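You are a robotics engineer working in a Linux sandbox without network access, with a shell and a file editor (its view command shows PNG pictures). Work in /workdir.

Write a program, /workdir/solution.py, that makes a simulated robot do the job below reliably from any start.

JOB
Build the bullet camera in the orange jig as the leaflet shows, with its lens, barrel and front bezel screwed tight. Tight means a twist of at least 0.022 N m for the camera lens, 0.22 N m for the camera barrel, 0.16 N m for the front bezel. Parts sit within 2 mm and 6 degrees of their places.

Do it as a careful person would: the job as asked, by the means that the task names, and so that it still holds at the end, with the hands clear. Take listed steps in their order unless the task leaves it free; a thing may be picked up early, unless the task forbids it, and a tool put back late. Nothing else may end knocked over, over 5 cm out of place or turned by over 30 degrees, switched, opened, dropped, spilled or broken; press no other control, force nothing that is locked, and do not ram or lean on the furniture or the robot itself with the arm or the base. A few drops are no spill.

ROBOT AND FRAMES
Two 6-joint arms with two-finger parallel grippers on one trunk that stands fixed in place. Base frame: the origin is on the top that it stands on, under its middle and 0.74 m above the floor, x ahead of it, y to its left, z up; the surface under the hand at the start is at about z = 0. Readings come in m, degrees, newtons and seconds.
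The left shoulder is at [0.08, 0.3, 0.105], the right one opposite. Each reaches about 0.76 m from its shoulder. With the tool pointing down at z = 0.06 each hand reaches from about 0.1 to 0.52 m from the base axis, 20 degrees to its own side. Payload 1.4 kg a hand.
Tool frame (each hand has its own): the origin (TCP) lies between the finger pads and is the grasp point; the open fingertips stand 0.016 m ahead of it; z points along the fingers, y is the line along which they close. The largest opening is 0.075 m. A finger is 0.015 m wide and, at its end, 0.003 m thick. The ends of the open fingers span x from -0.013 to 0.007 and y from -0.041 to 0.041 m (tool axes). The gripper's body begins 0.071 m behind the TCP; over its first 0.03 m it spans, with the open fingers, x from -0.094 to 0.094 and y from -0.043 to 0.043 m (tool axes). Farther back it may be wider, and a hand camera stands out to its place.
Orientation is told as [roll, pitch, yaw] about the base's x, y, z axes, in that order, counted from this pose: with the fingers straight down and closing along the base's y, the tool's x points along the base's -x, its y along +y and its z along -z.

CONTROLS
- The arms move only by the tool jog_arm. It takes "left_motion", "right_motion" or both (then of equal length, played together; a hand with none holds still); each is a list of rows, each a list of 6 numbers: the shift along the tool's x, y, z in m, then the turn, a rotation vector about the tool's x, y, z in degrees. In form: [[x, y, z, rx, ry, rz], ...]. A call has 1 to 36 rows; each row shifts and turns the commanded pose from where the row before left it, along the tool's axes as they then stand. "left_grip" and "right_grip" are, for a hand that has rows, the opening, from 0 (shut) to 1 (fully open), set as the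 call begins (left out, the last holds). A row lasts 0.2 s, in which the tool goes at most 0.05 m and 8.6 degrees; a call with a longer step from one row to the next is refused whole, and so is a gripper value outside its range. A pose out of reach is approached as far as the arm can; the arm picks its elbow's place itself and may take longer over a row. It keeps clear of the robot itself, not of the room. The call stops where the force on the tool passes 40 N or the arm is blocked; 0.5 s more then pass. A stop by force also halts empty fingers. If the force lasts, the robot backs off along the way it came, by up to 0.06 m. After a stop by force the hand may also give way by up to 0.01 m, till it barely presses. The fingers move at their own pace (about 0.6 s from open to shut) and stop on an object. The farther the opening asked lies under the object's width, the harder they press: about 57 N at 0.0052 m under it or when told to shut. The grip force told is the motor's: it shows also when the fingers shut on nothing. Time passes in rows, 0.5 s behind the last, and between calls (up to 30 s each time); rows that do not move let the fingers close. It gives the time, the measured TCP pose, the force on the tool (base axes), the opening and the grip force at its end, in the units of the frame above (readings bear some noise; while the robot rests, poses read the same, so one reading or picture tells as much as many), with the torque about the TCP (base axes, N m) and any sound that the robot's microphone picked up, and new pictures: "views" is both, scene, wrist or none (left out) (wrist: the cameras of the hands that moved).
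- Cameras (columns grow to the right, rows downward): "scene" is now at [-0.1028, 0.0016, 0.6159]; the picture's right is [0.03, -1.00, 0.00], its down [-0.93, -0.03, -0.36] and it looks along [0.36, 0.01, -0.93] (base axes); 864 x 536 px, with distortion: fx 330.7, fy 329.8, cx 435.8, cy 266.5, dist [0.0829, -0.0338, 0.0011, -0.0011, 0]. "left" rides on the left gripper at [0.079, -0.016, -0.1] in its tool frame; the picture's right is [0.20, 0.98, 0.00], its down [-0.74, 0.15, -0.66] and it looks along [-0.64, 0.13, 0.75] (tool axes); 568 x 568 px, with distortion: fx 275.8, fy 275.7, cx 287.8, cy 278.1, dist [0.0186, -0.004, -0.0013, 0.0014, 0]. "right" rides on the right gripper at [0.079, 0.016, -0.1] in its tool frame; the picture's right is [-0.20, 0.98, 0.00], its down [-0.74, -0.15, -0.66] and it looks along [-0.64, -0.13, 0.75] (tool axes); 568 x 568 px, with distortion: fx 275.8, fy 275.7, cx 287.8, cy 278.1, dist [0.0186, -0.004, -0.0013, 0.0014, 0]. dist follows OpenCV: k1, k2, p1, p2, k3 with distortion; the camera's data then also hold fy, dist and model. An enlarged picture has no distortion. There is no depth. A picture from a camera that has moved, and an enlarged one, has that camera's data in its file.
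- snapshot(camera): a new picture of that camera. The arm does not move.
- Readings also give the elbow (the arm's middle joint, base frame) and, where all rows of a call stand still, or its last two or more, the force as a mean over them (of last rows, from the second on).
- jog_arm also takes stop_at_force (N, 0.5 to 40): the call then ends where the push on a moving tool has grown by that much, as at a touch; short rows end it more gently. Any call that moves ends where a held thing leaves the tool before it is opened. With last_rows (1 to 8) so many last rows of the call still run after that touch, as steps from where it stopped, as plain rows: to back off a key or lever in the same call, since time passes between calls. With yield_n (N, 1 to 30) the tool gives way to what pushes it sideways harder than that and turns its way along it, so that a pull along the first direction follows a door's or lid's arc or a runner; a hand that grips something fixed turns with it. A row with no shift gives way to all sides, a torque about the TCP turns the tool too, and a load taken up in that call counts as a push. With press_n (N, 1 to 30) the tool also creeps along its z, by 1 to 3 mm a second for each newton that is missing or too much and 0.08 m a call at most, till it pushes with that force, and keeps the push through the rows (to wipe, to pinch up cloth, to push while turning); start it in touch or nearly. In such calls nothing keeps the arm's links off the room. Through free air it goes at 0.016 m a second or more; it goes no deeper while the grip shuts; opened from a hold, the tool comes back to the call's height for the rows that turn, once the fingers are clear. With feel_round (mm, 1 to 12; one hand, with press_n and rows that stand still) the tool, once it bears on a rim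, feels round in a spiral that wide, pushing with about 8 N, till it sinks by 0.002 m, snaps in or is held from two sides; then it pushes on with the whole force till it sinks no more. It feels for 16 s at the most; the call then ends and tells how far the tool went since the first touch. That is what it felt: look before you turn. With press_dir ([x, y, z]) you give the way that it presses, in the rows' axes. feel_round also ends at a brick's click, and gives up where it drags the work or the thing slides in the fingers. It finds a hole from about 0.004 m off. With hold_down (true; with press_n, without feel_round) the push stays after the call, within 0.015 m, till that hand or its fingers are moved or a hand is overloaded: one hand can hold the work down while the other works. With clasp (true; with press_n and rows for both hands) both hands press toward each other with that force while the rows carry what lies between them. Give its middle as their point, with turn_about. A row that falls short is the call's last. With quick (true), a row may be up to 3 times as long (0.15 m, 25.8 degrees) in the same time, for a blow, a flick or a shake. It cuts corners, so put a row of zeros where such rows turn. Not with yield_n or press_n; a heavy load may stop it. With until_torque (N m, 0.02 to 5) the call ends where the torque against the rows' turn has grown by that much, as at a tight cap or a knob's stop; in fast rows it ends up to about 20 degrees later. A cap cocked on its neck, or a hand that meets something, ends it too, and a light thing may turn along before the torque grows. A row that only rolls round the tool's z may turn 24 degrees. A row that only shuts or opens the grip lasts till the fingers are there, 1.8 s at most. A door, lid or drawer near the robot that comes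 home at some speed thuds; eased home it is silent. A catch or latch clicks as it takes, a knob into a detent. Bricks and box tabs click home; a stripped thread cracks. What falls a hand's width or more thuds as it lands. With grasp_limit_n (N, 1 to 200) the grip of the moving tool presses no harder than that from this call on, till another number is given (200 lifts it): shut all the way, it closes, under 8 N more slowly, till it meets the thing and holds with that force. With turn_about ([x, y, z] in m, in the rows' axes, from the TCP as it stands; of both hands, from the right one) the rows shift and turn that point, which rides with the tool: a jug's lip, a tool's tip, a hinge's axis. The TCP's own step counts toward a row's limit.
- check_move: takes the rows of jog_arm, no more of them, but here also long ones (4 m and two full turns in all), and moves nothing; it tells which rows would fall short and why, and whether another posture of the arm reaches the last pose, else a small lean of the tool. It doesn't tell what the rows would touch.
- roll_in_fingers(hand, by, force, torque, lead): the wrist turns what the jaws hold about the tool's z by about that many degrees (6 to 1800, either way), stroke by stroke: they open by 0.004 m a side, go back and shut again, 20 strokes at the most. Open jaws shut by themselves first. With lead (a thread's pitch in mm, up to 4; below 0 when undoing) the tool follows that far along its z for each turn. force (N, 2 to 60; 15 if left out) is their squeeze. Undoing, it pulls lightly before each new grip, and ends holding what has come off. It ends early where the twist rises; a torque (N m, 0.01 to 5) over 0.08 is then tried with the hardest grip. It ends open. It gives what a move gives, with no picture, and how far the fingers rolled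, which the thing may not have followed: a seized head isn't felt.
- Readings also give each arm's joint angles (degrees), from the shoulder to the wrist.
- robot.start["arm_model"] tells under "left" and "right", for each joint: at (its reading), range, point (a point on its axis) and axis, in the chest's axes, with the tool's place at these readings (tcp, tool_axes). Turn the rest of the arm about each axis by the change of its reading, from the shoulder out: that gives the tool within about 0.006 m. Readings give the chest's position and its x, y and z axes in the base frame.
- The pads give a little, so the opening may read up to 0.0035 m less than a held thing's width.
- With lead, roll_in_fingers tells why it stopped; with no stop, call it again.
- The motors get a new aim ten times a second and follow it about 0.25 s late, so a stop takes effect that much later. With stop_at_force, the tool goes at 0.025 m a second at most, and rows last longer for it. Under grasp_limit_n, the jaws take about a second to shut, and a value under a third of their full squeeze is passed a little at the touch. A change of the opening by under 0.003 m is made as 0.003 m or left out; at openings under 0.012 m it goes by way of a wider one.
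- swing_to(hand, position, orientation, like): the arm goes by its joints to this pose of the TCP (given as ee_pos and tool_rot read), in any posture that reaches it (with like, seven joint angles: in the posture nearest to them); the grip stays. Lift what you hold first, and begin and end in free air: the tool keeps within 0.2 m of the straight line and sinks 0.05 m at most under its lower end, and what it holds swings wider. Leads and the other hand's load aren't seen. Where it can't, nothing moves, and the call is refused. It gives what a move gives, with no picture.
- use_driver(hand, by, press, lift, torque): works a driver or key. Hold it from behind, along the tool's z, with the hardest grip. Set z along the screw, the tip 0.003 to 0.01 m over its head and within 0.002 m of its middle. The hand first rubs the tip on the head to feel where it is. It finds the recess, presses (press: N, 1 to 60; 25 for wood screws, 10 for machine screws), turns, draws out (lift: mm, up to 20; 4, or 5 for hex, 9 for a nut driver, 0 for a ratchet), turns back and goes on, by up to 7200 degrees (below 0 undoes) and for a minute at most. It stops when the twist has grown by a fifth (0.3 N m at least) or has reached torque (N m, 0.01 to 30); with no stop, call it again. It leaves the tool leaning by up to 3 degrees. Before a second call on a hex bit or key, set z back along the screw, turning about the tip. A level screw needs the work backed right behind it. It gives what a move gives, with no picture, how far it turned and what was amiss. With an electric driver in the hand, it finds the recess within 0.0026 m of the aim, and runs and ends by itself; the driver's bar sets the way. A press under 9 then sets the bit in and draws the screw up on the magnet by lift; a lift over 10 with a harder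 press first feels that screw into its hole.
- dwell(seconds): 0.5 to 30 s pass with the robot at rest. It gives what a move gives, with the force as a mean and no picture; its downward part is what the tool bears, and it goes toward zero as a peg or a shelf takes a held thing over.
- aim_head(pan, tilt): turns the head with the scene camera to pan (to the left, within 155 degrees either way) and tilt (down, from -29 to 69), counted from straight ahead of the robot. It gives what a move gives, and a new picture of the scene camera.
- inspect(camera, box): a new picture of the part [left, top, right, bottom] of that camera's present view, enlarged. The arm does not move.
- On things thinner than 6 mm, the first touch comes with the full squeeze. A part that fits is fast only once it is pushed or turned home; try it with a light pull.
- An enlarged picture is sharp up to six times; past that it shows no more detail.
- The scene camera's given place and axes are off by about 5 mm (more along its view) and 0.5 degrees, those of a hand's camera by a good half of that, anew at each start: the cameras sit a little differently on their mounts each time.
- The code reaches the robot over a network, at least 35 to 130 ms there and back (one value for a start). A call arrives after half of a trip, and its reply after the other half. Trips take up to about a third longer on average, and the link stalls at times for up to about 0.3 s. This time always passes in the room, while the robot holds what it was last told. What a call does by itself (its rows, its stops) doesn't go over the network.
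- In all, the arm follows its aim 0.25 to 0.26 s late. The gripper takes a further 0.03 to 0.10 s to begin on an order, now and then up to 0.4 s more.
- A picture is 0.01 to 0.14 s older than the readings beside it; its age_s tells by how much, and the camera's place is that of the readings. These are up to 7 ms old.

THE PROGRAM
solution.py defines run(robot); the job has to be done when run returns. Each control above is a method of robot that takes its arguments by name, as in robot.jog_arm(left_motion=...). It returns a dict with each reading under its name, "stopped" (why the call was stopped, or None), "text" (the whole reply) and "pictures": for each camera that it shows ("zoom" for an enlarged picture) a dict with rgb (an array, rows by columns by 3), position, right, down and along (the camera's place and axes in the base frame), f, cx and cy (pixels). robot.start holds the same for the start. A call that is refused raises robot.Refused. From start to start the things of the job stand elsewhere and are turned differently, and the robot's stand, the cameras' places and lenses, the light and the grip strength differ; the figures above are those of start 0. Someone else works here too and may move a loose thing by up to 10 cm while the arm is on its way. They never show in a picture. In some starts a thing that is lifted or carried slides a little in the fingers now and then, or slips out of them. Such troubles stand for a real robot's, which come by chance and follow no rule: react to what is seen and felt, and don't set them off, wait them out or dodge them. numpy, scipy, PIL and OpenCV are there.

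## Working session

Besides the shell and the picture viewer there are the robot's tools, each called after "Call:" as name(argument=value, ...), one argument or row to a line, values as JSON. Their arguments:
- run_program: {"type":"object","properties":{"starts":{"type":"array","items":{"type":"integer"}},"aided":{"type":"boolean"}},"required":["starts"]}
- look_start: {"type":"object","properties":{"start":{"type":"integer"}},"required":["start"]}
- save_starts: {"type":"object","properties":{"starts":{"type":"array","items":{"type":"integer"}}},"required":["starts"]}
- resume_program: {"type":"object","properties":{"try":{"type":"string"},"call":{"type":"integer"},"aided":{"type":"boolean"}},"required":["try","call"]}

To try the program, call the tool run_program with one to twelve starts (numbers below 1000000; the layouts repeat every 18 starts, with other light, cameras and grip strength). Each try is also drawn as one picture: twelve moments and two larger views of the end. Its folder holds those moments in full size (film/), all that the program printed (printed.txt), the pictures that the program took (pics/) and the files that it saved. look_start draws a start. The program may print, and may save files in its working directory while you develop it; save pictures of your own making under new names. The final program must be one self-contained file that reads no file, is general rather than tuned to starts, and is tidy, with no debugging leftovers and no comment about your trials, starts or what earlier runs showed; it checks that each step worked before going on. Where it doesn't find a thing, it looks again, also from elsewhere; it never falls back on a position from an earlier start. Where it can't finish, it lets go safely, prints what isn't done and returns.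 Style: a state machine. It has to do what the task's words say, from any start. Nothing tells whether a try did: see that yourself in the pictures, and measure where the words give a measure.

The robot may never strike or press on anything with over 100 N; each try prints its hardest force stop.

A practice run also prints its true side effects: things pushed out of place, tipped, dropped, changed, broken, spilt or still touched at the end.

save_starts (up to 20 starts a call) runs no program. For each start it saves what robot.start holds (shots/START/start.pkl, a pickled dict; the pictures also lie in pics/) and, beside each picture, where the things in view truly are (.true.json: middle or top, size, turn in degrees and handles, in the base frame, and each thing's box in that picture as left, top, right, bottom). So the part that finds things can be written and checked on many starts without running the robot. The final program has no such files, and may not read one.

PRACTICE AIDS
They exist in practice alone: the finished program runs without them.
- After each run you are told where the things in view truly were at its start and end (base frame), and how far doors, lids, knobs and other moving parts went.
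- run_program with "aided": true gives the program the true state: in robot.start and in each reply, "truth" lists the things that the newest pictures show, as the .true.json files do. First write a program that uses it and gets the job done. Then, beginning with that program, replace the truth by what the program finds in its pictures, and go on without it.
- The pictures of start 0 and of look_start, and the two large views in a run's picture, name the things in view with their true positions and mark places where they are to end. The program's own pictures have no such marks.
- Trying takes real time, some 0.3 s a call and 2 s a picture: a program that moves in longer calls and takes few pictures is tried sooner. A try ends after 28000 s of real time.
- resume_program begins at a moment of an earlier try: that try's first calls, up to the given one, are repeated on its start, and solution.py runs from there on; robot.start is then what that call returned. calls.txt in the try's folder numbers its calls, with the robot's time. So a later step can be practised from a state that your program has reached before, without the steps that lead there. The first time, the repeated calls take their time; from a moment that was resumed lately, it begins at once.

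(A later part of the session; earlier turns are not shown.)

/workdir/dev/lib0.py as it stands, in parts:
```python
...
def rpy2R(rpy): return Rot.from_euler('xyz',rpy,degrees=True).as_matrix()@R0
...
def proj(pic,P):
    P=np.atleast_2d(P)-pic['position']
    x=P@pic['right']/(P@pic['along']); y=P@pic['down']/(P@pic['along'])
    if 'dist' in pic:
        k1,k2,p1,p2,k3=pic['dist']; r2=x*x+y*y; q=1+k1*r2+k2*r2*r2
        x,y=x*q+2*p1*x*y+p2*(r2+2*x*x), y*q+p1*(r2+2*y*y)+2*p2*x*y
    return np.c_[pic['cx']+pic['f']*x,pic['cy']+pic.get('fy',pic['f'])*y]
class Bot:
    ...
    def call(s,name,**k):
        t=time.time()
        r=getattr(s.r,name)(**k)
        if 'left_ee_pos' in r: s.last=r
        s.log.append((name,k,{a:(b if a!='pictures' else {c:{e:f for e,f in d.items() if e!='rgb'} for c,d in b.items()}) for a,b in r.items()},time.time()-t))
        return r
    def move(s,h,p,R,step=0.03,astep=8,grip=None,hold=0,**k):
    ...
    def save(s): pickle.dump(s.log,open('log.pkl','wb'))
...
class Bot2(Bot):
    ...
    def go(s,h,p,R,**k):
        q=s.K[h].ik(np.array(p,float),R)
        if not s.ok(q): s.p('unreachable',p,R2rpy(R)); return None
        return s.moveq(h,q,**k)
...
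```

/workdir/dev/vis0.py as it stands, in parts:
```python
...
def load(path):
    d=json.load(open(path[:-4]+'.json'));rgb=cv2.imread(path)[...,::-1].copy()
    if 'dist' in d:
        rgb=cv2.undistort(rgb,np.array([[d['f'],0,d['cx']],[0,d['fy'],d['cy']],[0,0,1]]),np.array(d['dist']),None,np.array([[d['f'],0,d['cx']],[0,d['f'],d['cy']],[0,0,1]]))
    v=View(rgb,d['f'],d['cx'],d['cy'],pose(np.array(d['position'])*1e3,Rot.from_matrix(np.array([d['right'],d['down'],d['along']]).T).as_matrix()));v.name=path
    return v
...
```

View /tmp/m.png

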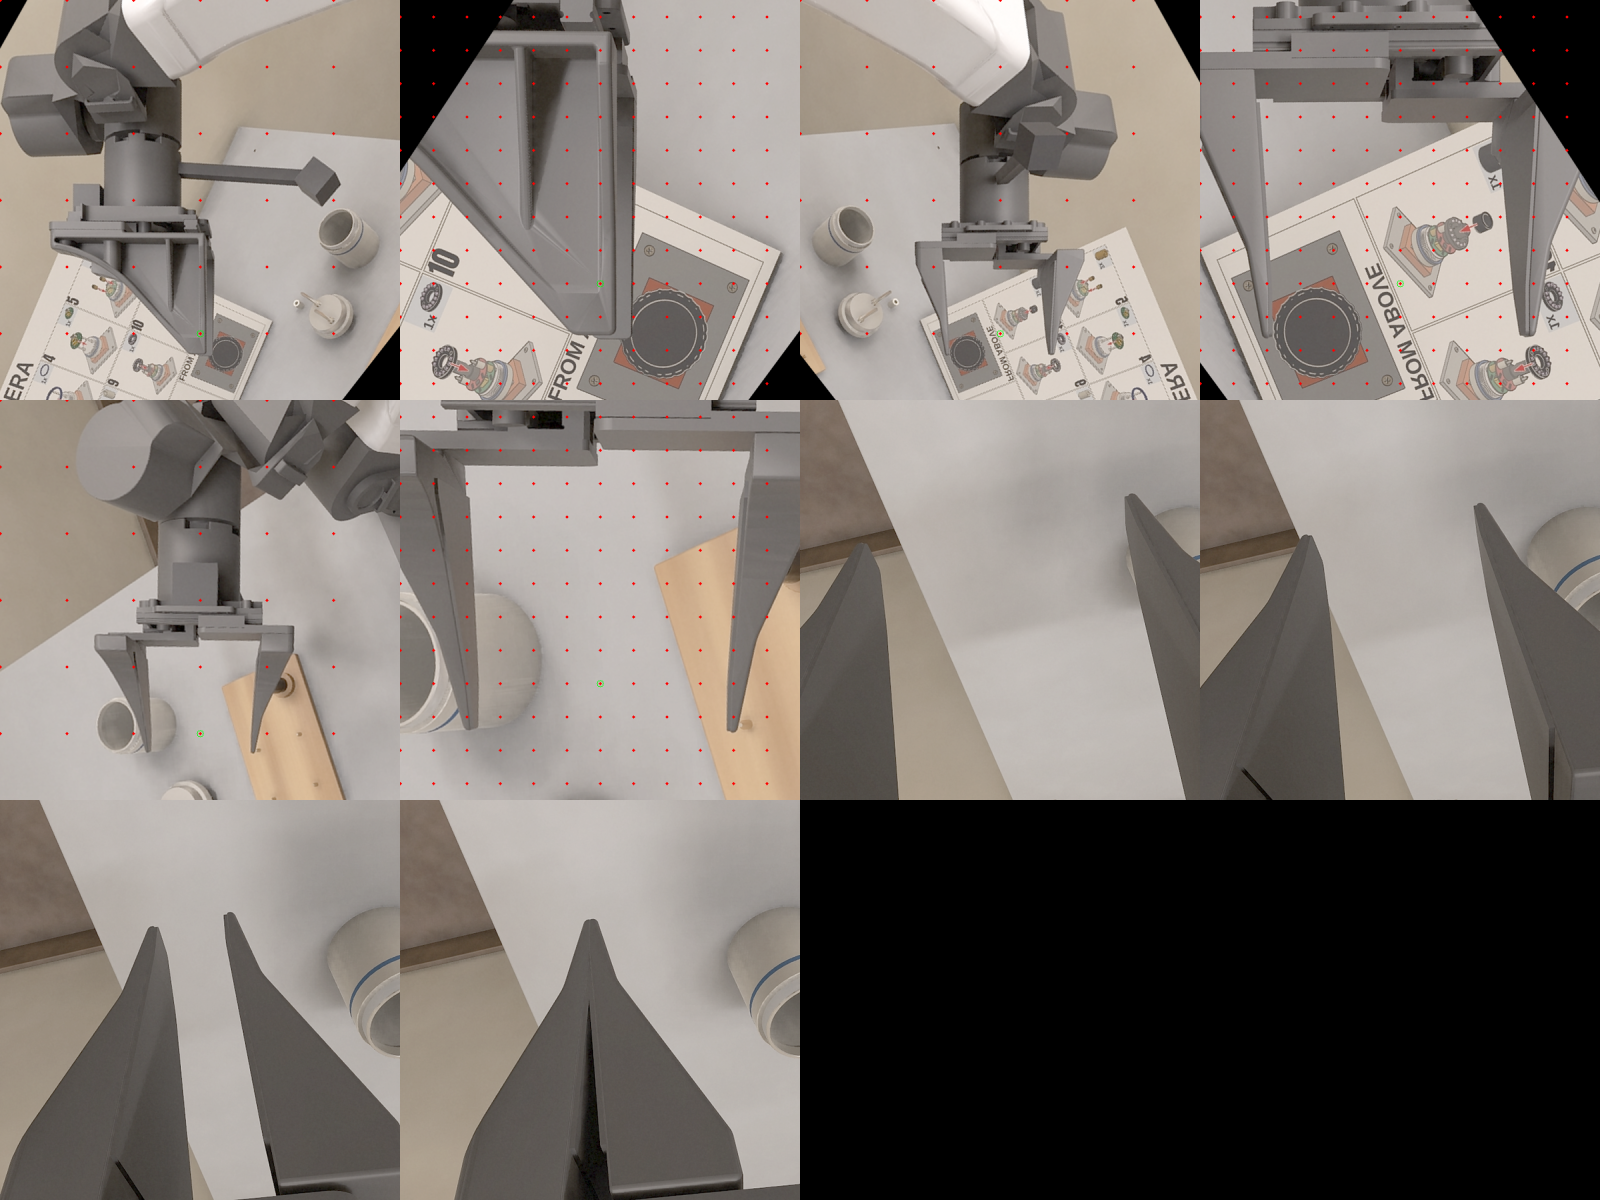

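```bash
cd /workdir
mkdir -p src; cat > src/a_geom.py <<'EOF'
"""Builds the bullet camera in the orange jig.

The parts are found by fitting edge models to enlarged pictures. The same fits
calibrate the arms, whose readings are some degrees off. A state machine then
takes the parts in the leaflet's order: find, plan, pick, fit, screw, check.

Lengths are in mm and angles in radians; a pose is a 4 x 4 matrix.
"""
from dataclasses import dataclass, field

import cv2
import numpy as np
from scipy.spatial import ConvexHull
from scipy.spatial.transform import Rotation

DEG = np.pi / 180
X, Y, Z = np.eye(3)


class Setback(Exception):
    """A step did not work out; the state machine looks again and retries."""


# ---------------------------------------------------------------- poses

def shift(offset):
    """The pose (or stack of poses) of a pure translation."""
    offset = np.asarray(offset, float)
    pose = np.tile(np.eye(4), offset.shape[:-1] + (1, 1))
    pose[..., :3, 3] = offset
    return pose


def lift(height):
    return shift(np.multiply.outer(height, Z))


def turn(axis, angle=1.0):
    """The pose (or stack of poses) of a pure rotation by axis * angle."""
    vector = np.asarray(axis, float) * np.asarray(angle, float)[..., None]
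    pose = np.tile(np.eye(4), vector.shape[:-1] + (1, 1))
    matrix = Rotation.from_rotvec(vector.reshape(-1, 3)).as_matrix()
    pose[..., :3, :3] = matrix.reshape(vector.shape + (3,))
    return pose


def turned(pose, axis, angle=1.0):
    """The pose turned about an outer axis through its own origin."""
    origin = pose[..., :3, 3]
    return shift(origin) @ turn(axis, angle) @ shift(-origin) @ pose


def inv(pose):
    return np.linalg.inv(pose)


def apply(pose, points):
    return points @ np.swapaxes(pose[..., :3, :3], -1, -2) + pose[..., None, :3, 3]


def from_twist(twist):
    return shift(twist[..., :3]) @ turn(twist[..., 3:])


def to_twist(pose):
    return np.concatenate([pose[..., :3, 3], Rotation.from_matrix(pose[..., :3, :3]).as_rotvec()], -1)


def adjoint(pose):
    """Maps a small twist in the pose's own axes to the outer axes."""
    rotation = pose[:3, :3]
    result = np.zeros((6, 6))
    result[:3, :3] = result[3:, 3:] = rotation
    result[:3, 3:] = np.cross(pose[:3, 3], rotation.T).T
    return result


def between(start, end, count):
    """Poses along the straight way from start (left out) to end."""
    share = np.arange(1, count + 1)[:, None] / count
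    return start @ from_twist(share * to_twist(inv(start) @ end))


def norm(vector):
    return np.linalg.norm(vector, axis=-1)


def unit(vector):
    return vector / (norm(vector)[..., None] + 1e-12)


def wrap(angle):
    return (angle + np.pi) % (2 * np.pi) - np.pi


def yaw_of(pose):
    return np.arctan2(pose[..., 1, 0], pose[..., 0, 0])


def tilt_of(pose):
    return np.arccos(np.clip(pose[..., 2, 2], -1, 1))


EOF
cat > src/c_arm.py <<'EOF'
# ---------------------------------------------------------------- arms

class Kinematics:
    """One arm's geometry, as read from its motors and as calibrated.

    Its six angles have the same sense in both arms: the tool's rotation is
    Rz(q0) Ry(q1 + q2 + q3) Rx(q4) Rz(q5).
    """
    SHOULDER = np.array([20.0, 0, 105])
    UPPER_ARM = np.array([0, 0, 264.0])
    FOREARM = np.array([-60.0, 0, 245])
    WRIST = np.array([0, 0, 74.0])
    HAND = np.array([44, 0, 166.3])
    HAND_MASS_AT = np.array([-37.0, 0, -110, 1])
    AXES = np.array([Z, Y, Y, Y, X, Z])
    LIMITS = np.array([[-145, -88, 8, -88, -80, -118], [145, 118, 175, 88, 80, 118]]) * DEG

    def __init__(self, foot):
        self.foot = foot
        self.offset = np.zeros(6)
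        self.sag = np.zeros(6)
        self.stand = np.eye(4)

    def frames(self, joints):
        """The frames of the six joints and of the tool, as read."""
        links = [self.foot, self.SHOULDER, self.UPPER_ARM, self.FOREARM, self.WRIST, np.zeros(3)]
        steps = shift(links) @ turn(self.AXES, joints)
        frames = [steps[..., 0, :, :]]
        for index in range(1, 6):
            frames.append(frames[-1] @ steps[..., index, :, :])
        return np.stack(frames + [frames[-1] @ shift(self.HAND)], -3)

    def read_pose(self, joints):
        return self.frames(joints)[..., 6, :, :]

    def read_joints(self, pose):
        """The inverse of read_pose; NaN where the arm is too short."""
        wrist = pose[..., :3, 3] - pose[..., :3, :3] @ self.HAND - self.foot
        swing = np.arctan2(wrist[..., 1], wrist[..., 0])
        hand = turn(Z, -swing) @ pose
        pitch = np.arctan2(hand[..., 0, 2], hand[..., 2, 2]) % (2 * np.pi)
        out = norm(wrist[..., :2]) - self.SHOULDER[0] - self.WRIST[2] * np.sin(pitch)
        up = wrist[..., 2] - self.SHOULDER[2] - self.WRIST[2] * np.cos(pitch)
        upper, fore = norm(self.UPPER_ARM), norm(self.FOREARM)
        with np.errstate(invalid="ignore"):
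            bend = np.arccos((out ** 2 + up ** 2 - upper ** 2 - fore ** 2) / (2 * upper * fore))
        shoulder = np.arctan2(out, up) - np.arctan2(fore * np.sin(bend), upper + fore * np.cos(bend))
        elbow = bend - np.arctan2(self.FOREARM[0], self.FOREARM[2])
        return np.stack([swing, shoulder, elbow, pitch - shoulder - elbow,
                         -np.arcsin(np.clip(hand[..., 1, 2], -1, 1)),
                         np.arctan2(hand[..., 1, 0], hand[..., 1, 1])], -1)

    def screws(self, joints):
        """Each joint's twist in the base frame, and the lever of the hand's weight about it."""
        frames = self.stand @ self.frames(joints)
        axes = np.einsum("...jab,jb->...ja", frames[..., :6, :3, :3], self.AXES)
        points = frames[..., :6, :3, 3]
        mass = (frames[..., 6:, :3, :] @ self.HAND_MASS_AT)
        return np.concatenate([np.cross(points, axes), axes], -1), np.cross(mass - points, axes)[..., 2]

    def true_pose(self, joints):
        joints = joints + self.offset
        return self.stand @ self.read_pose(joints + self.sag * self.screws(joints)[1])

    def joints_for(self, pose):
        """The inverse of true_pose."""
        sagged = self.read_joints(inv(self.stand) @ pose)
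        return sagged - self.sag * self.screws(np.nan_to_num(sagged))[1] - self.offset

    def slack(self, pose):
        """How far the joint nearest to its end is from it; below zero if out of reach."""
        joints = self.joints_for(pose)
        return np.nan_to_num(np.minimum(joints - self.LIMITS[0], self.LIMITS[1] - joints).min(-1), nan=-1)


EOF
cat > build.sh <<'EOF'
#!/bin/bash
cd /workdir; cat src/*.py > dev/main.py; python3 -c "import sys; sys.path.insert(0,'dev'); import main"
EOF
chmod +x build.sh; ./build.sh; cat > t.py <<'EOF'
import sys; sys.path.insert(0,'/workdir/dev')
from main import *
import pickle,lib0
np.set_printoptions(precision=2)
for h,g in(('left',1),('right',-1)):
  K=Kinematics(np.array([60,300*g,0.]));E=[];E2=[]
  for s in range(18):
    st=pickle.load(open(f'shots/{s}/start.pkl','rb'));m=st['arm_model'][h]
    T=shift(np.array(m['tcp'])*1e3+[0,0,105]);T[:3,:3]=np.array(m['tool_axes']).T
    T2=shift(np.array(st[h+'_ee_pos'])*1e3);T2[:3,:3]=lib0.rpy2R(st[h+'_tool_rot'])
    p=st['pictures'][h];C=shift(p['position']*1e3);C[:3,:3]=np.c_[p['right'],p['down'],p['along']]
    E.append(to_twist(inv(T)@C));E2.append(to_twist(inv(T2)@C))
  q=K.read_joints(T);print(q/DEG,m['at'],to_twist(inv(T)@K.read_pose(q)),K.screws(q)[1],np.mean(E,0),np.std(E,0)*[1,1,1,57,57,57],np.std(E2,0)*[1,1,1,57,57,57])
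EOF
python3 t.py
cat > solution.py <<'EOF'
import sys; sys.path.insert(0,'/workdir/dev')
from lib0 import *
def run(robot):
    b=Bot2(robot)
    for h,g in(('left',1),('right',-1)):
        b.go(h,[.25,.2*g,.12],rpy2R([0,0,-70*g]),grip=.6,hold=2);b.pic(h,[170,190,410,430])
        b.go(h,[.12,.54*g,.15],rpy2R([0,0,75*g]))
    pic=b.call('aim_head',pan=0,tilt=58)['pictures']['scene']
    for x in(.12,.42):
        for y in(-.36,0,.33):
            u,v=proj(pic,np.array([x,y,0]))[0];w=432*pic['f']/1150;hh=w*538/864
            b.call('inspect',camera='scene',box=[int(max(0,u-w)),int(max(0,v-hh)),int(min(864,u+w)),int(min(536,v+hh))])
    b.save()
EOF
```

```text
[-0.26 24.85 73.43 81.63  0.17 -0.34] [0.25, 24.85, 0.0, 73.43, 81.62, 89.83, 0.34] [-0. -0. -0.  0.  0.  0.] [  0.   355.23 244.3   -6.79  -0.21   0.02] [ 78.62 -16.38 -98.86  -0.6   -0.49   1.3 ] [0.31 0.31 0.25 0.07 0.06 0.04] [0.31 0.34 0.28 0.07 0.06 0.06]
[ 0.21 24.92 72.84 81.86 -0.16  0.48] [0.22, 24.91, 0.0, 72.87, 81.83, 89.84, 0.49] [-0.  0. -0. -0.  0. -0.] [  0.   355.97 244.73  -6.13   0.22  -0.02] [ 78.61  16.32 -99.91  -0.51  -0.63   1.69] [0.25 0.25 0.1  0.07 0.06 0.05] [0.27 0.31 0.17 0.08 0.05 0.05]
```

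Call:
run_program(
  starts=[0,1,2,3,4,5,6,7,8,9,10,11],
  aided=true,
)

```text
start 0: the program ran to its end; ended at 18 s after 13 calls; force stops 0; side effects: none; picture: runs/010_start0/film.png
truly, at the start (base frame, m): tail cap middle [0.056, -0.112, 0.039], turned -115.0 degrees; sealing ring middle [0.245, 0.192, 0.018], turned -73.0 degrees; power board middle [0.19, 0.084, 0.021], turned -73.0 degrees; sensor board middle [0.108, 0.179, 0.012], turned -83.0 degrees; diode ring middle [0.27, 0.108, 0.019], turned -73.0 degrees; lens hood middle [0.152, -0.049, 0.009], turned 90.0 degrees; brass spacer middle [0.139, -0.129, 0.006], turned 50.0 degrees; nylon spacer middle [0.434, -0.064, 0.007], turned 65.0 degrees; brass spacer middle [0.164, -0.238, 0.006], turned 5.0 degrees; nylon spacer middle [0.302, -0.019, 0.007], turned 174.0 degrees; camera lens middle [0.299, -0.363, 0.008], turned -97.0 degrees; camera barrel middle [0.378, -0.411, 0.033], turned 67.0 degrees; front bezel middle [0.376, -0.181, 0.007], turned 25.0 degrees; blue relay middle [0.348, 0.39, 0.018], turned -82.0 degrees; output plug middle [0.26, 0.292, 0.019], turned -90.0 degrees; output plug middle [0.26, 0.334, 0.019], turned -90.0 degrees
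truly, at the end (base frame, m): tail cap middle [0.056, -0.112, 0.039], turned -115.0 degrees; sealing ring middle [0.245, 0.192, 0.018], turned -73.0 degrees; power board middle [0.19, 0.084, 0.021], turned -73.0 degrees; sensor board middle [0.108, 0.179, 0.012], turned -83.0 degrees; diode ring middle [0.27, 0.108, 0.019], turned -73.0 degrees; lens hood middle [0.152, -0.049, 0.009], turned 90.0 degrees; brass spacer middle [0.139, -0.129, 0.006], turned 50.0 degrees; nylon spacer middle [0.434, -0.064, 0.007], turned 65.0 degrees; brass spacer middle [0.164, -0.238, 0.006], turned 5.0 degrees; nylon spacer middle [0.302, -0.019, 0.007], turned 174.0 degrees; camera lens middle [0.299, -0.363, 0.008], turned -97.0 degrees; camera barrel middle [0.378, -0.411, 0.033], turned 67.0 degrees; front bezel middle [0.376, -0.181, 0.007], turned 25.0 degrees; pink fuse middle [0.196, 0.418, 0.017], turned -90.0 degrees; power unit chassis middle [0.263, 0.6, 0.011], turned -90.0 degrees; red fuse middle [0.196, 0.376, 0.017], turned -90.0 degrees

start 1: the program ran to its end; ended at 18 s after 13 calls; force stops 0; side effects: none; picture: runs/010_start1/film.png
truly, at the start (base frame, m): tail cap middle [0.453, -0.01, 0.039], turned -51.0 degrees; sealing ring middle [0.263, 0.358, 0.018], turned -74.0 degrees; power board middle [0.207, 0.25, 0.021], turned -74.0 degrees; sensor board middle [0.455, 0.346, 0.007], turned 98.0 degrees; diode ring middle [0.287, 0.273, 0.019], turned -74.0 degrees; lens hood middle [0.118, -0.094, 0.009], turned 39.0 degrees; brass spacer middle [0.271, -0.008, 0.006], turned 113.0 degrees; nylon spacer middle [0.339, 0.17, 0.007], turned -83.0 degrees; brass spacer middle [0.357, -0.141, 0.006], turned -117.0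 degrees; nylon spacer middle [0.486, -0.11, 0.007], turned -41.0 degrees; camera lens middle [0.254, -0.16, 0.024], turned 90.0 degrees; camera barrel middle [0.386, -0.23, 0.033], turned 65.0 degrees; front bezel middle [0.401, 0.147, 0.007], turned -94.0 degrees; ribbed parts board middle [0.235, 0.304, 0.008], turned -74.0 degrees; peg board middle [0.278, -0.11, 0.008], turned -90.0 degrees; purple fuse middle [0.246, 0.534, 0.017], turned -90.0 degrees
truly, at the end (base frame, m): tail cap middle [0.453, -0.01, 0.039], turned -51.0 degrees; sealing ring middle [0.263, 0.358, 0.018], turned -74.0 degrees; power board middle [0.207, 0.25, 0.021], turned -74.0 degrees; sensor board middle [0.455, 0.346, 0.007], turned 98.0 degrees; diode ring middle [0.287, 0.273, 0.019], turned -74.0 degrees; lens hood middle [0.118, -0.094, 0.009], turned 39.0 degrees; brass spacer middle [0.271, -0.008, 0.006], turned 113.0 degrees; nylon spacer middle [0.339, 0.17, 0.007], turned -83.0 degrees; brass spacer middle [0.357, -0.141, 0.006], turned -117.0 degrees; nylon spacer middle [0.486, -0.11, 0.007], turned -41.0 degrees; camera lens middle [0.254, -0.16, 0.024], turned 90.0 degrees; camera barrel middle [0.386, -0.23, 0.033], turned 65.0 degrees; front bezel middle [0.401, 0.147, 0.007], turned -94.0 degrees; purple fuse middle [0.246, 0.534, 0.017], turned -90.0 degrees; red fuse middle [0.246, 0.576, 0.017], turned -90.0 degrees; orange fuse middle [0.246, 0.492, 0.017], turned -90.0 degrees

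start 2: the program ran to its end; ended at 18 s after 13 calls; force stops 0; side effects: none; picture: runs/010_start2/film.png
truly, at the start (base frame, m): tail cap middle [0.417, -0.119, 0.039], turned 138.0 degrees; sealing ring middle [0.314, 0.253, 0.018], turned -105.0 degrees; power board middle [0.21, 0.19, 0.021], turned -105.0 degrees; sensor board middle [0.296, 0.049, 0.025], turned -22.0 degrees; diode ring middle [0.291, 0.168, 0.019], turned -105.0 degrees; lens hood middle [0.215, -0.324, 0.009], turned 140.0 degrees; brass spacer middle [0.459, 0.001, 0.006], turned 59.0 degrees; nylon spacer middle [0.455, -0.265, 0.007], turned 15.0 degrees; brass spacer middle [0.134, -0.118, 0.006], turned -22.0 degrees; nylon spacer middle [0.482, 0.056, 0.007], turned -96.0 degrees; camera lens middle [0.123, -0.184, 0.015], turned -74.0 degrees; camera barrel middle [0.381, -0.234, 0.033], turned 88.0 degrees; front bezel middle [0.385, -0.002, 0.007], turned 19.0 degrees; ribbed parts board middle [0.262, 0.221, 0.008], turned -105.0 degrees; output plug middle [0.31, 0.442, 0.019], turned -90.0 degrees; peg board middle [0.278, -0.16, 0.008], turned -90.0 degrees
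truly, at the end (base frame, m): tail cap middle [0.417, -0.119, 0.039], turned 138.0 degrees; sealing ring middle [0.314, 0.253, 0.018], turned -105.0 degrees; power board middle [0.21, 0.19, 0.021], turned -105.0 degrees; sensor board middle [0.296, 0.049, 0.025], turned -22.0 degrees; diode ring middle [0.291, 0.168, 0.019], turned -105.0 degrees; lens hood middle [0.215, -0.324, 0.009], turned 140.0 degrees; brass spacer middle [0.459, 0.001, 0.006], turned 59.0 degrees; brass spacer middle [0.134, -0.118, 0.006], turned -22.0 degrees; nylon spacer middle [0.482, 0.056, 0.007], turned -96.0 degrees; camera lens middle [0.123, -0.184, 0.015], turned -74.0 degrees; camera barrel middle [0.381, -0.234, 0.033], turned 88.0 degrees; front bezel middle [0.385, -0.002, 0.007], turned 19.0 degrees; red fuse middle [0.246, 0.526, 0.017], turned -90.0 degrees; pink fuse middle [0.246, 0.568, 0.017], turned -90.0 degrees; purple fuse middle [0.246, 0.484, 0.017], turned -90.0 degrees; orange fuse middle [0.246, 0.442, 0.017], turned -90.0 degrees

start 3: the program ran to its end; ended at 19 s after 13 calls; force stops 0; side effects: none; picture: runs/010_start3/film.png
truly, at the start (base frame, m): tail cap middle [0.425, -0.207, 0.039], turned 121.0 degrees; sealing ring middle [0.293, 0.2, 0.018], turned -99.0 degrees; power board middle [0.197, 0.125, 0.021], turned -99.0 degrees; sensor board middle [0.494, 0.03, 0.014], turned 21.0 degrees; diode ring middle [0.28, 0.113, 0.019], turned -99.0 degrees; lens hood middle [0.139, -0.177, 0.009], turned 97.0 degrees; brass spacer middle [0.448, -0.427, 0.006], turned 121.0 degrees; nylon spacer middle [0.374, -0.469, 0.007], turned -83.0 degrees; brass spacer middle [0.485, -0.111, 0.006], turned -40.0 degrees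; nylon spacer middle [0.261, -0.151, 0.007], turned 5.0 degrees; camera lens middle [0.24, -0.3, 0.024], turned 91.0 degrees; camera barrel middle [0.383, -0.334, 0.033], turned 124.0 degrees; front bezel middle [0.443, 0.036, 0.007], turned 145.0 degrees; output plug middle [0.31, 0.342, 0.019], turned -90.0 degrees; output plug middle [0.31, 0.384, 0.019], turned -90.0 degrees; blue relay middle [0.398, 0.44, 0.018], turned -82.0 degrees
truly, at the end (base frame, m): tail cap middle [0.425, -0.207, 0.039], turned 121.0 degrees; sealing ring middle [0.293, 0.2, 0.018], turned -99.0 degrees; power board middle [0.197, 0.125, 0.021], turned -99.0 degrees; sensor board middle [0.494, 0.03, 0.014], turned 21.0 degrees; diode ring middle [0.28, 0.113, 0.019], turned -99.0 degrees; lens hood middle [0.139, -0.177, 0.009], turned 97.0 degrees; brass spacer middle [0.448, -0.427, 0.006], turned 121.0 degrees; nylon spacer middle [0.374, -0.469, 0.007], turned -83.0 degrees; brass spacer middle [0.485, -0.111, 0.006], turned -40.0 degrees; nylon spacer middle [0.261, -0.151, 0.007], turned 5.0 degrees; camera lens middle [0.24, -0.3, 0.024], turned 91.0 degrees; camera barrel middle [0.383, -0.334, 0.033], turned 124.0 degrees; front bezel middle [0.443, 0.036, 0.007], turned 145.0 degrees; pink fuse middle [0.246, 0.468, 0.017], turned -90.0 degrees; red fuse middle [0.246, 0.426, 0.017], turned -90.0 degrees; purple fuse middle [0.246, 0.384, 0.017], turned -90.0 degrees

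start 4: the program ran to its end; ended at 19 s after 13 calls; force stops 0; side effects: none; picture: runs/010_start4/film.png
truly, at the start (base frame, m): tail cap middle [0.278, -0.142, 0.039], turned -178.0 degrees; sealing ring middle [0.383, 0.222, 0.018], turned -67.0 degrees; power board middle [0.341, 0.108, 0.021], turned -67.0 degrees; sensor board middle [0.337, -0.025, 0.01], turned -176.0 degrees; diode ring middle [0.418, 0.141, 0.019], turned -67.0 degrees; lens hood middle [0.486, -0.35, 0.009], turned 103.0 degrees; brass spacer middle [0.443, -0.117, 0.006], turned 48.0 degrees; nylon spacer middle [0.158, -0.147, 0.007], turned 65.0 degrees; nylon spacer middle [0.168, 0.001, 0.007], turned 65.0 degrees; camera lens middle [0.228, -0.298, 0.023], turned 180.0 degrees; camera barrel middle [0.426, -0.267, 0.033], turned 51.0 degrees; front bezel middle [0.375, -0.145, 0.007], turned 154.0 degrees; output plug middle [0.31, 0.342, 0.019], turned -90.0 degrees; output plug middle [0.31, 0.384, 0.019], turned -90.0 degrees; blue relay middle [0.398, 0.44, 0.018], turned -82.0 degrees; ribbed parts board middle [0.362, 0.165, 0.008], turned -67.0 degrees
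truly, at the end (base frame, m): tail cap middle [0.278, -0.142, 0.039], turned -178.0 degrees; sealing ring middle [0.383, 0.222, 0.018], turned -67.0 degrees; power board middle [0.341, 0.108, 0.021], turned -67.0 degrees; sensor board middle [0.337, -0.025, 0.01], turned -176.0 degrees; diode ring middle [0.418, 0.141, 0.019], turned -67.0 degrees; lens hood middle [0.486, -0.35, 0.009], turned 103.0 degrees; brass spacer middle [0.443, -0.117, 0.006], turned 48.0 degrees; nylon spacer middle [0.158, -0.147, 0.007], turned 65.0 degrees; brass spacer middle [0.14, -0.319, 0.006], turned -95.0 degrees; nylon spacer middle [0.168, 0.001, 0.007], turned 65.0 degrees; camera lens middle [0.228, -0.298, 0.023], turned 180.0 degrees; camera barrel middle [0.426, -0.267, 0.033], turned 51.0 degrees; front bezel middle [0.375, -0.145, 0.007], turned 154.0 degrees; pink fuse middle [0.246, 0.468, 0.017], turned -90.0 degrees; red fuse middle [0.246, 0.426, 0.017], turned -90.0 degrees; purple fuse middle [0.246, 0.384, 0.017], turned -90.0 degrees

start 5: the program ran to its end; ended at 19 s after 13 calls; force stops 0; side effects: none; picture: runs/010_start5/film.png
truly, at the start (base frame, m): tail cap middle [0.452, 0.269, 0.039], turned 138.0 degrees; sealing ring middle [0.353, 0.365, 0.018], turned -94.0 degrees; power board middle [0.263, 0.283, 0.021], turned -94.0 degrees; sensor board middle [0.315, 0.038, 0.017], turned -145.0 degrees; diode ring middle [0.347, 0.277, 0.019], turned -94.0 degrees; lens hood middle [0.299, -0.056, 0.009], turned -169.0 degrees; brass spacer middle [0.195, 0.011, 0.006], turned -17.0 degrees; nylon spacer middle [0.221, -0.211, 0.007], turned 17.0 degrees; brass spacer middle [0.182, 0.111, 0.006], turned -8.0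 degrees; nylon spacer middle [0.397, -0.013, 0.007], turned -51.0 degrees; camera lens middle [0.151, -0.154, 0.024], turned 111.0 degrees; camera barrel middle [0.402, -0.138, 0.033], turned 109.0 degrees; front bezel middle [0.429, 0.08, 0.007], turned -99.0 degrees; ribbed parts board middle [0.308, 0.324, 0.008], turned -94.0 degrees; orange fuse middle [0.246, 0.492, 0.017], turned -90.0 degrees; leaflet middle [0.628, 0.11, 0.133], turned -89.0 degrees
truly, at the end (base frame, m): tail cap middle [0.452, 0.269, 0.039], turned 138.0 degrees; sealing ring middle [0.353, 0.365, 0.018], turned -94.0 degrees; power board middle [0.263, 0.283, 0.021], turned -94.0 degrees; sensor board middle [0.315, 0.038, 0.017], turned -145.0 degrees; diode ring middle [0.347, 0.277, 0.019], turned -94.0 degrees; lens hood middle [0.299, -0.056, 0.009], turned -169.0 degrees; brass spacer middle [0.195, 0.011, 0.006], turned -17.0 degrees; nylon spacer middle [0.221, -0.211, 0.007], turned 17.0 degrees; brass spacer middle [0.182, 0.111, 0.006], turned -8.0 degrees; nylon spacer middle [0.397, -0.013, 0.007], turned -51.0 degrees; camera lens middle [0.151, -0.154, 0.024], turned 111.0 degrees; camera barrel middle [0.402, -0.138, 0.033], turned 109.0 degrees; front bezel middle [0.429, 0.08, 0.007], turned -99.0 degrees; purple fuse middle [0.246, 0.534, 0.017], turned -90.0 degrees; red fuse middle [0.246, 0.576, 0.017], turned -90.0 degrees; orange fuse middle [0.246, 0.492, 0.017], turned -90.0 degrees

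start 6: the program ran to its end; ended at 18 s after 13 calls; force stops 0; side effects: none; picture: runs/010_start6/film.png
truly, at the start (base frame, m): tail cap middle [0.471, -0.034, 0.039], turned 76.0 degrees; sealing ring middle [0.427, 0.312, 0.018], turned -114.0 degrees; power board middle [0.315, 0.265, 0.021], turned -114.0 degrees; sensor board middle [0.296, -0.003, 0.007], turned -30.0 degrees; diode ring middle [0.392, 0.232, 0.019], turned -114.0 degrees; lens hood middle [0.154, -0.175, 0.009], turned 32.0 degrees; brass spacer middle [0.205, -0.011, 0.006], turned -123.0 degrees; nylon spacer middle [0.194, -0.128, 0.007], turned 147.0 degrees; brass spacer middle [0.349, -0.054, 0.006], turned 23.0 degrees; nylon spacer middle [0.42, -0.09, 0.007], turned 93.0 degrees; camera lens middle [0.299, -0.125, 0.023], turned 13.0 degrees; camera barrel middle [0.388, -0.199, 0.033], turned 140.0 degrees; front bezel middle [0.371, 0.024, 0.007], turned 134.0 degrees; ribbed parts board middle [0.371, 0.289, 0.008], turned -114.0 degrees; peg board middle [0.278, -0.11, 0.008], turned -90.0 degrees; leaflet middle [0.626, 0.134, 0.133], turned -88.0 degrees
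truly, at the end (base frame, m): tail cap middle [0.471, -0.034, 0.039], turned 76.0 degrees; sealing ring middle [0.427, 0.312, 0.018], turned -114.0 degrees; power board middle [0.315, 0.265, 0.021], turned -114.0 degrees; sensor board middle [0.296, -0.003, 0.007], turned -30.0 degrees; diode ring middle [0.392, 0.232, 0.019], turned -114.0 degrees; lens hood middle [0.154, -0.175, 0.009], turned 32.0 degrees; brass spacer middle [0.205, -0.011, 0.006], turned -123.0 degrees; nylon spacer middle [0.194, -0.128, 0.007], turned 147.0 degrees; brass spacer middle [0.349, -0.054, 0.006], turned 23.0 degrees; nylon spacer middle [0.42, -0.09, 0.007], turned 93.0 degrees; camera lens middle [0.299, -0.125, 0.023], turned 13.0 degrees; camera barrel middle [0.388, -0.199, 0.033], turned 140.0 degrees; front bezel middle [0.371, 0.024, 0.007], turned 134.0 degrees; purple fuse middle [0.246, 0.534, 0.017], turned -90.0 degrees; orange fuse middle [0.246, 0.492, 0.017], turned -90.0 degrees; red fuse middle [0.246, 0.576, 0.017], turned -90.0 degrees

start 7: the program ran to its end; ended at 18 s after 13 calls; force stops 0; side effects: none; picture: runs/010_start7/film.png
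truly, at the start (base frame, m): tail cap middle [0.114, -0.035, 0.039], turned 127.0 degrees; sealing ring middle [0.34, 0.288, 0.018], turned -97.0 degrees; power board middle [0.245, 0.212, 0.021], turned -97.0 degrees; sensor board middle [0.141, 0.239, 0.007], turned 101.0 degrees; diode ring middle [0.328, 0.201, 0.019], turned -97.0 degrees; lens hood middle [0.184, 0.123, 0.009], turned -154.0 degrees; brass spacer middle [0.102, -0.178, 0.006], turned 74.0 degrees; nylon spacer middle [0.284, -0.298, 0.007], turned -70.0 degrees; brass spacer middle [0.157, -0.099, 0.006], turned -29.0 degrees; nylon spacer middle [0.226, 0.028, 0.017], turned 65.0 degrees; camera lens middle [0.165, -0.211, 0.008], turned -92.0 degrees; camera barrel middle [0.334, -0.229, 0.033], turned 95.0 degrees; front bezel middle [0.391, 0.048, 0.007], turned -101.0 degrees; ribbed parts board middle [0.292, 0.25, 0.008], turned -97.0 degrees; peg board middle [0.232, -0.161, 0.008], turned -94.0 degrees; white stock carton middle [0.618, 0.41, 0.04], turned -95.0 degrees
truly, at the end (base frame, m): tail cap middle [0.114, -0.035, 0.039], turned 127.0 degrees; sealing ring middle [0.34, 0.288, 0.018], turned -97.0 degrees; power board middle [0.245, 0.212, 0.021], turned -97.0 degrees; sensor board middle [0.141, 0.239, 0.007], turned 101.0 degrees; diode ring middle [0.328, 0.201, 0.019], turned -97.0 degrees; lens hood middle [0.184, 0.123, 0.009], turned -154.0 degrees; brass spacer middle [0.102, -0.178, 0.006], turned 74.0 degrees; nylon spacer middle [0.284, -0.298, 0.007], turned -70.0 degrees; brass spacer middle [0.157, -0.099, 0.006], turned -29.0 degrees; nylon spacer middle [0.226, 0.028, 0.017], turned 65.0 degrees; camera lens middle [0.165, -0.211, 0.008], turned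 -92.0 degrees; camera barrel middle [0.334, -0.229, 0.033], turned 95.0 degrees; front bezel middle [0.391, 0.048, 0.007], turned -101.0 degrees; purple fuse middle [0.196, 0.484, 0.017], turned -90.0 degrees; orange fuse middle [0.196, 0.442, 0.017], turned -90.0 degrees; fuse stand middle [0.228, 0.505, 0.008], turned -90.0 degrees

start 8: the program ran to its end; ended at 19 s after 13 calls; force stops 0; side effects: none; picture: runs/010_start8/film.png
truly, at the start (base frame, m): tail cap middle [0.155, -0.05, 0.039], turned -86.0 degrees; sealing ring middle [0.295, 0.184, 0.018], turned -67.0 degrees; power board middle [0.251, 0.07, 0.021], turned -67.0 degrees; sensor board middle [0.303, -0.046, 0.01], turned -20.0 degrees; diode ring middle [0.328, 0.103, 0.019], turned -67.0 degrees; lens hood middle [0.397, -0.175, 0.009], turned -158.0 degrees; brass spacer middle [0.465, -0.363, 0.006], turned -113.0 degrees; nylon spacer middle [0.138, -0.217, 0.007], turned -152.0 degrees; brass spacer middle [0.446, -0.115, 0.006], turned 70.0 degrees; nylon spacer middle [0.17, -0.123, 0.007], turned 72.0 degrees; camera lens middle [0.292, -0.368, 0.023], turned -173.0 degrees; camera barrel middle [0.298, -0.447, 0.033], turned 83.0 degrees; front bezel middle [0.408, -0.042, 0.007], turned -48.0 degrees; output plug middle [0.31, 0.292, 0.019], turned -90.0 degrees; blue relay middle [0.398, 0.39, 0.018], turned -82.0 degrees; output plug middle [0.31, 0.334, 0.019], turned -90.0 degrees
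truly, at the end (base frame, m): tail cap middle [0.155, -0.05, 0.039], turned -86.0 degrees; sealing ring middle [0.295, 0.184, 0.018], turned -67.0 degrees; power board middle [0.251, 0.07, 0.021], turned -67.0 degrees; sensor board middle [0.303, -0.046, 0.01], turned -20.0 degrees; diode ring middle [0.328, 0.103, 0.019], turned -67.0 degrees; lens hood middle [0.397, -0.175, 0.009], turned -158.0 degrees; brass spacer middle [0.465, -0.363, 0.006], turned -113.0 degrees; nylon spacer middle [0.138, -0.217, 0.007], turned -152.0 degrees; brass spacer middle [0.446, -0.115, 0.006], turned 70.0 degrees; nylon spacer middle [0.17, -0.123, 0.007], turned 72.0 degrees; camera lens middle [0.292, -0.368, 0.023], turned -173.0 degrees; camera barrel middle [0.298, -0.447, 0.033], turned 83.0 degrees; front bezel middle [0.408, -0.042, 0.007], turned -48.0 degrees; pink fuse middle [0.246, 0.418, 0.017], turned -90.0 degrees; power unit chassis middle [0.313, 0.6, 0.011], turned -90.0 degrees; red fuse middle [0.246, 0.376, 0.017], turned -90.0 degrees

start 9: the program ran to its end; ended at 19 s after 13 calls; force stops 0; side effects: none; picture: runs/010_start9/film.png
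truly, at the start (base frame, m): tail cap middle [0.418, -0.055, 0.039], turned -114.0 degrees; sealing ring middle [0.366, 0.364, 0.018], turned -97.0 degrees; power board middle [0.271, 0.287, 0.021], turned -97.0 degrees; sensor board middle [0.383, 0.163, 0.007], turned -80.0 degrees; diode ring middle [0.355, 0.277, 0.019], turned -97.0 degrees; lens hood middle [0.404, -0.222, 0.009], turned -36.0 degrees; brass spacer middle [0.182, -0.181, 0.006], turned 80.0 degrees; nylon spacer middle [0.354, 0.089, 0.007], turned -67.0 degrees; brass spacer middle [0.215, 0.015, 0.006], turned 120.0 degrees; nylon spacer middle [0.353, -0.322, 0.007], turned -69.0 degrees; camera lens middle [0.364, -0.128, 0.015], turned -55.0 degrees; camera barrel middle [0.51, -0.156, 0.033], turned 63.0 degrees; front bezel middle [0.418, 0.078, 0.007], turned 102.0 degrees; ribbed parts board middle [0.318, 0.326, 0.008], turned -97.0 degrees; leaflet middle [0.599, 0.153, 0.133], turned -88.0 degrees; peg board middle [0.278, -0.11, 0.008], turned -90.0 degrees
truly, at the end (base frame, m): tail cap middle [0.418, -0.055, 0.039], turned -114.0 degrees; sealing ring middle [0.366, 0.364, 0.018], turned -97.0 degrees; power board middle [0.271, 0.287, 0.021], turned -97.0 degrees; sensor board middle [0.383, 0.163, 0.007], turned -80.0 degrees; diode ring middle [0.355, 0.277, 0.019], turned -97.0 degrees; lens hood middle [0.404, -0.222, 0.009], turned -36.0 degrees; brass spacer middle [0.182, -0.181, 0.006], turned 80.0 degrees; nylon spacer middle [0.354, 0.089, 0.007], turned -67.0 degrees; brass spacer middle [0.215, 0.015, 0.006], turned 120.0 degrees; nylon spacer middle [0.353, -0.322, 0.007], turned -69.0 degrees; camera lens middle [0.364, -0.128, 0.015], turned -55.0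 degrees; camera barrel middle [0.51, -0.156, 0.033], turned 63.0 degrees; front bezel middle [0.418, 0.078, 0.007], turned 102.0 degrees; purple fuse middle [0.246, 0.534, 0.017], turned -90.0 degrees; red fuse middle [0.246, 0.576, 0.017], turned -90.0 degrees; orange fuse middle [0.246, 0.492, 0.017], turned -90.0 degrees

start 10: the program ran to its end; ended at 18 s after 13 calls; force stops 0; side effects: none; picture: runs/010_start10/film.png
truly, at the start (base frame, m): tail cap middle [0.389, -0.106, 0.039], turned -26.0 degrees; sealing ring middle [0.296, 0.307, 0.018], turned -96.0 degrees; power board middle [0.204, 0.228, 0.021], turned -96.0 degrees; sensor board middle [0.375, 0.039, 0.007], turned -68.0 degrees; diode ring middle [0.287, 0.219, 0.019], turned -96.0 degrees; lens hood middle [0.207, 0.08, 0.009], turned 81.0 degrees; brass spacer middle [0.111, -0.101, 0.006], turned 99.0 degrees; nylon spacer middle [0.214, 0.018, 0.007], turned -37.0 degrees; brass spacer middle [0.14, 0.084, 0.006], turned -100.0 degrees; nylon spacer middle [0.457, -0.108, 0.007], turned 22.0 degrees; camera lens middle [0.241, -0.179, 0.024], turned 87.0 degrees; camera barrel middle [0.407, -0.207, 0.033], turned 78.0 degrees; front bezel middle [0.413, 0.163, 0.007], turned -17.0 degrees; ribbed parts board middle [0.25, 0.268, 0.008], turned -96.0 degrees; leaflet middle [0.581, 0.139, 0.133], turned -88.0 degrees; peg board middle [0.268, -0.13, 0.008], turned -93.0 degrees
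truly, at the end (base frame, m): tail cap middle [0.389, -0.106, 0.039], turned -26.0 degrees; sealing ring middle [0.296, 0.307, 0.018], turned -96.0 degrees; power board middle [0.204, 0.228, 0.021], turned -96.0 degrees; sensor board middle [0.375, 0.039, 0.007], turned -68.0 degrees; diode ring middle [0.287, 0.219, 0.019], turned -96.0 degrees; lens hood middle [0.207, 0.08, 0.009], turned 81.0 degrees; brass spacer middle [0.111, -0.101, 0.006], turned 99.0 degrees; nylon spacer middle [0.214, 0.018, 0.007], turned -37.0 degrees; brass spacer middle [0.14, 0.084, 0.006], turned -100.0 degrees; nylon spacer middle [0.457, -0.108, 0.007], turned 22.0 degrees; camera lens middle [0.241, -0.179, 0.024], turned 87.0 degrees; camera barrel middle [0.407, -0.207, 0.033], turned 78.0 degrees; front bezel middle [0.413, 0.163, 0.007], turned -17.0 degrees; purple fuse middle [0.246, 0.534, 0.017], turned -90.0 degrees; orange fuse middle [0.246, 0.492, 0.017], turned -90.0 degrees; red fuse middle [0.246, 0.576, 0.017], turned -90.0 degrees

start 11: the program ran to its end; ended at 19 s after 13 calls; force stops 0; side effects: none; picture: runs/010_start11/film.png
truly, at the start (base frame, m): tail cap middle [0.469, -0.063, 0.039], turned 174.0 degrees; sealing ring middle [0.391, 0.357, 0.018], turned -100.0 degrees; power board middle [0.294, 0.285, 0.021], turned -100.0 degrees; sensor board middle [0.176, 0.066, 0.007], turned 101.0 degrees; diode ring middle [0.377, 0.271, 0.019], turned -100.0 degrees; lens hood middle [0.341, 0.034, 0.009], turned 17.0 degrees; brass spacer middle [0.418, -0.125, 0.006], turned 31.0 degrees; nylon spacer middle [0.111, -0.113, 0.007], turned -95.0 degrees; brass spacer middle [0.488, 0.097, 0.006], turned 136.0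 degrees; nylon spacer middle [0.352, 0.171, 0.007], turned 96.0 degrees; camera lens middle [0.222, -0.131, 0.024], turned 87.0 degrees; camera barrel middle [0.386, -0.226, 0.033], turned 61.0 degrees; front bezel middle [0.354, -0.039, 0.007], turned 38.0 degrees; ribbed parts board middle [0.343, 0.321, 0.008], turned -100.0 degrees; peg board middle [0.248, -0.082, 0.008], turned -93.0 degrees; leaflet middle [0.623, 0.088, 0.133], turned -91.0 degrees
truly, at the end (base frame, m): tail cap middle [0.469, -0.063, 0.039], turned 174.0 degrees; sealing ring middle [0.391, 0.357, 0.018], turned -100.0 degrees; power board middle [0.294, 0.285, 0.021], turned -100.0 degrees; sensor board middle [0.176, 0.066, 0.007], turned 101.0 degrees; diode ring middle [0.377, 0.271, 0.019], turned -100.0 degrees; lens hood middle [0.341, 0.034, 0.009], turned 17.0 degrees; brass spacer middle [0.418, -0.125, 0.006], turned 31.0 degrees; nylon spacer middle [0.111, -0.113, 0.007], turned -95.0 degrees; brass spacer middle [0.488, 0.097, 0.006], turned 136.0 degrees; nylon spacer middle [0.352, 0.171, 0.007], turned 96.0 degrees; camera lens middle [0.222, -0.131, 0.024], turned 87.0 degrees; camera barrel middle [0.386, -0.226, 0.033], turned 61.0 degrees; front bezel middle [0.354, -0.039, 0.007], turned 38.0 degrees; purple fuse middle [0.246, 0.534, 0.017], turned -90.0 degrees; red fuse middle [0.246, 0.576, 0.017], turned -90.0 degrees; orange fuse middle [0.246, 0.492, 0.017], turned -90.0 degrees
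```

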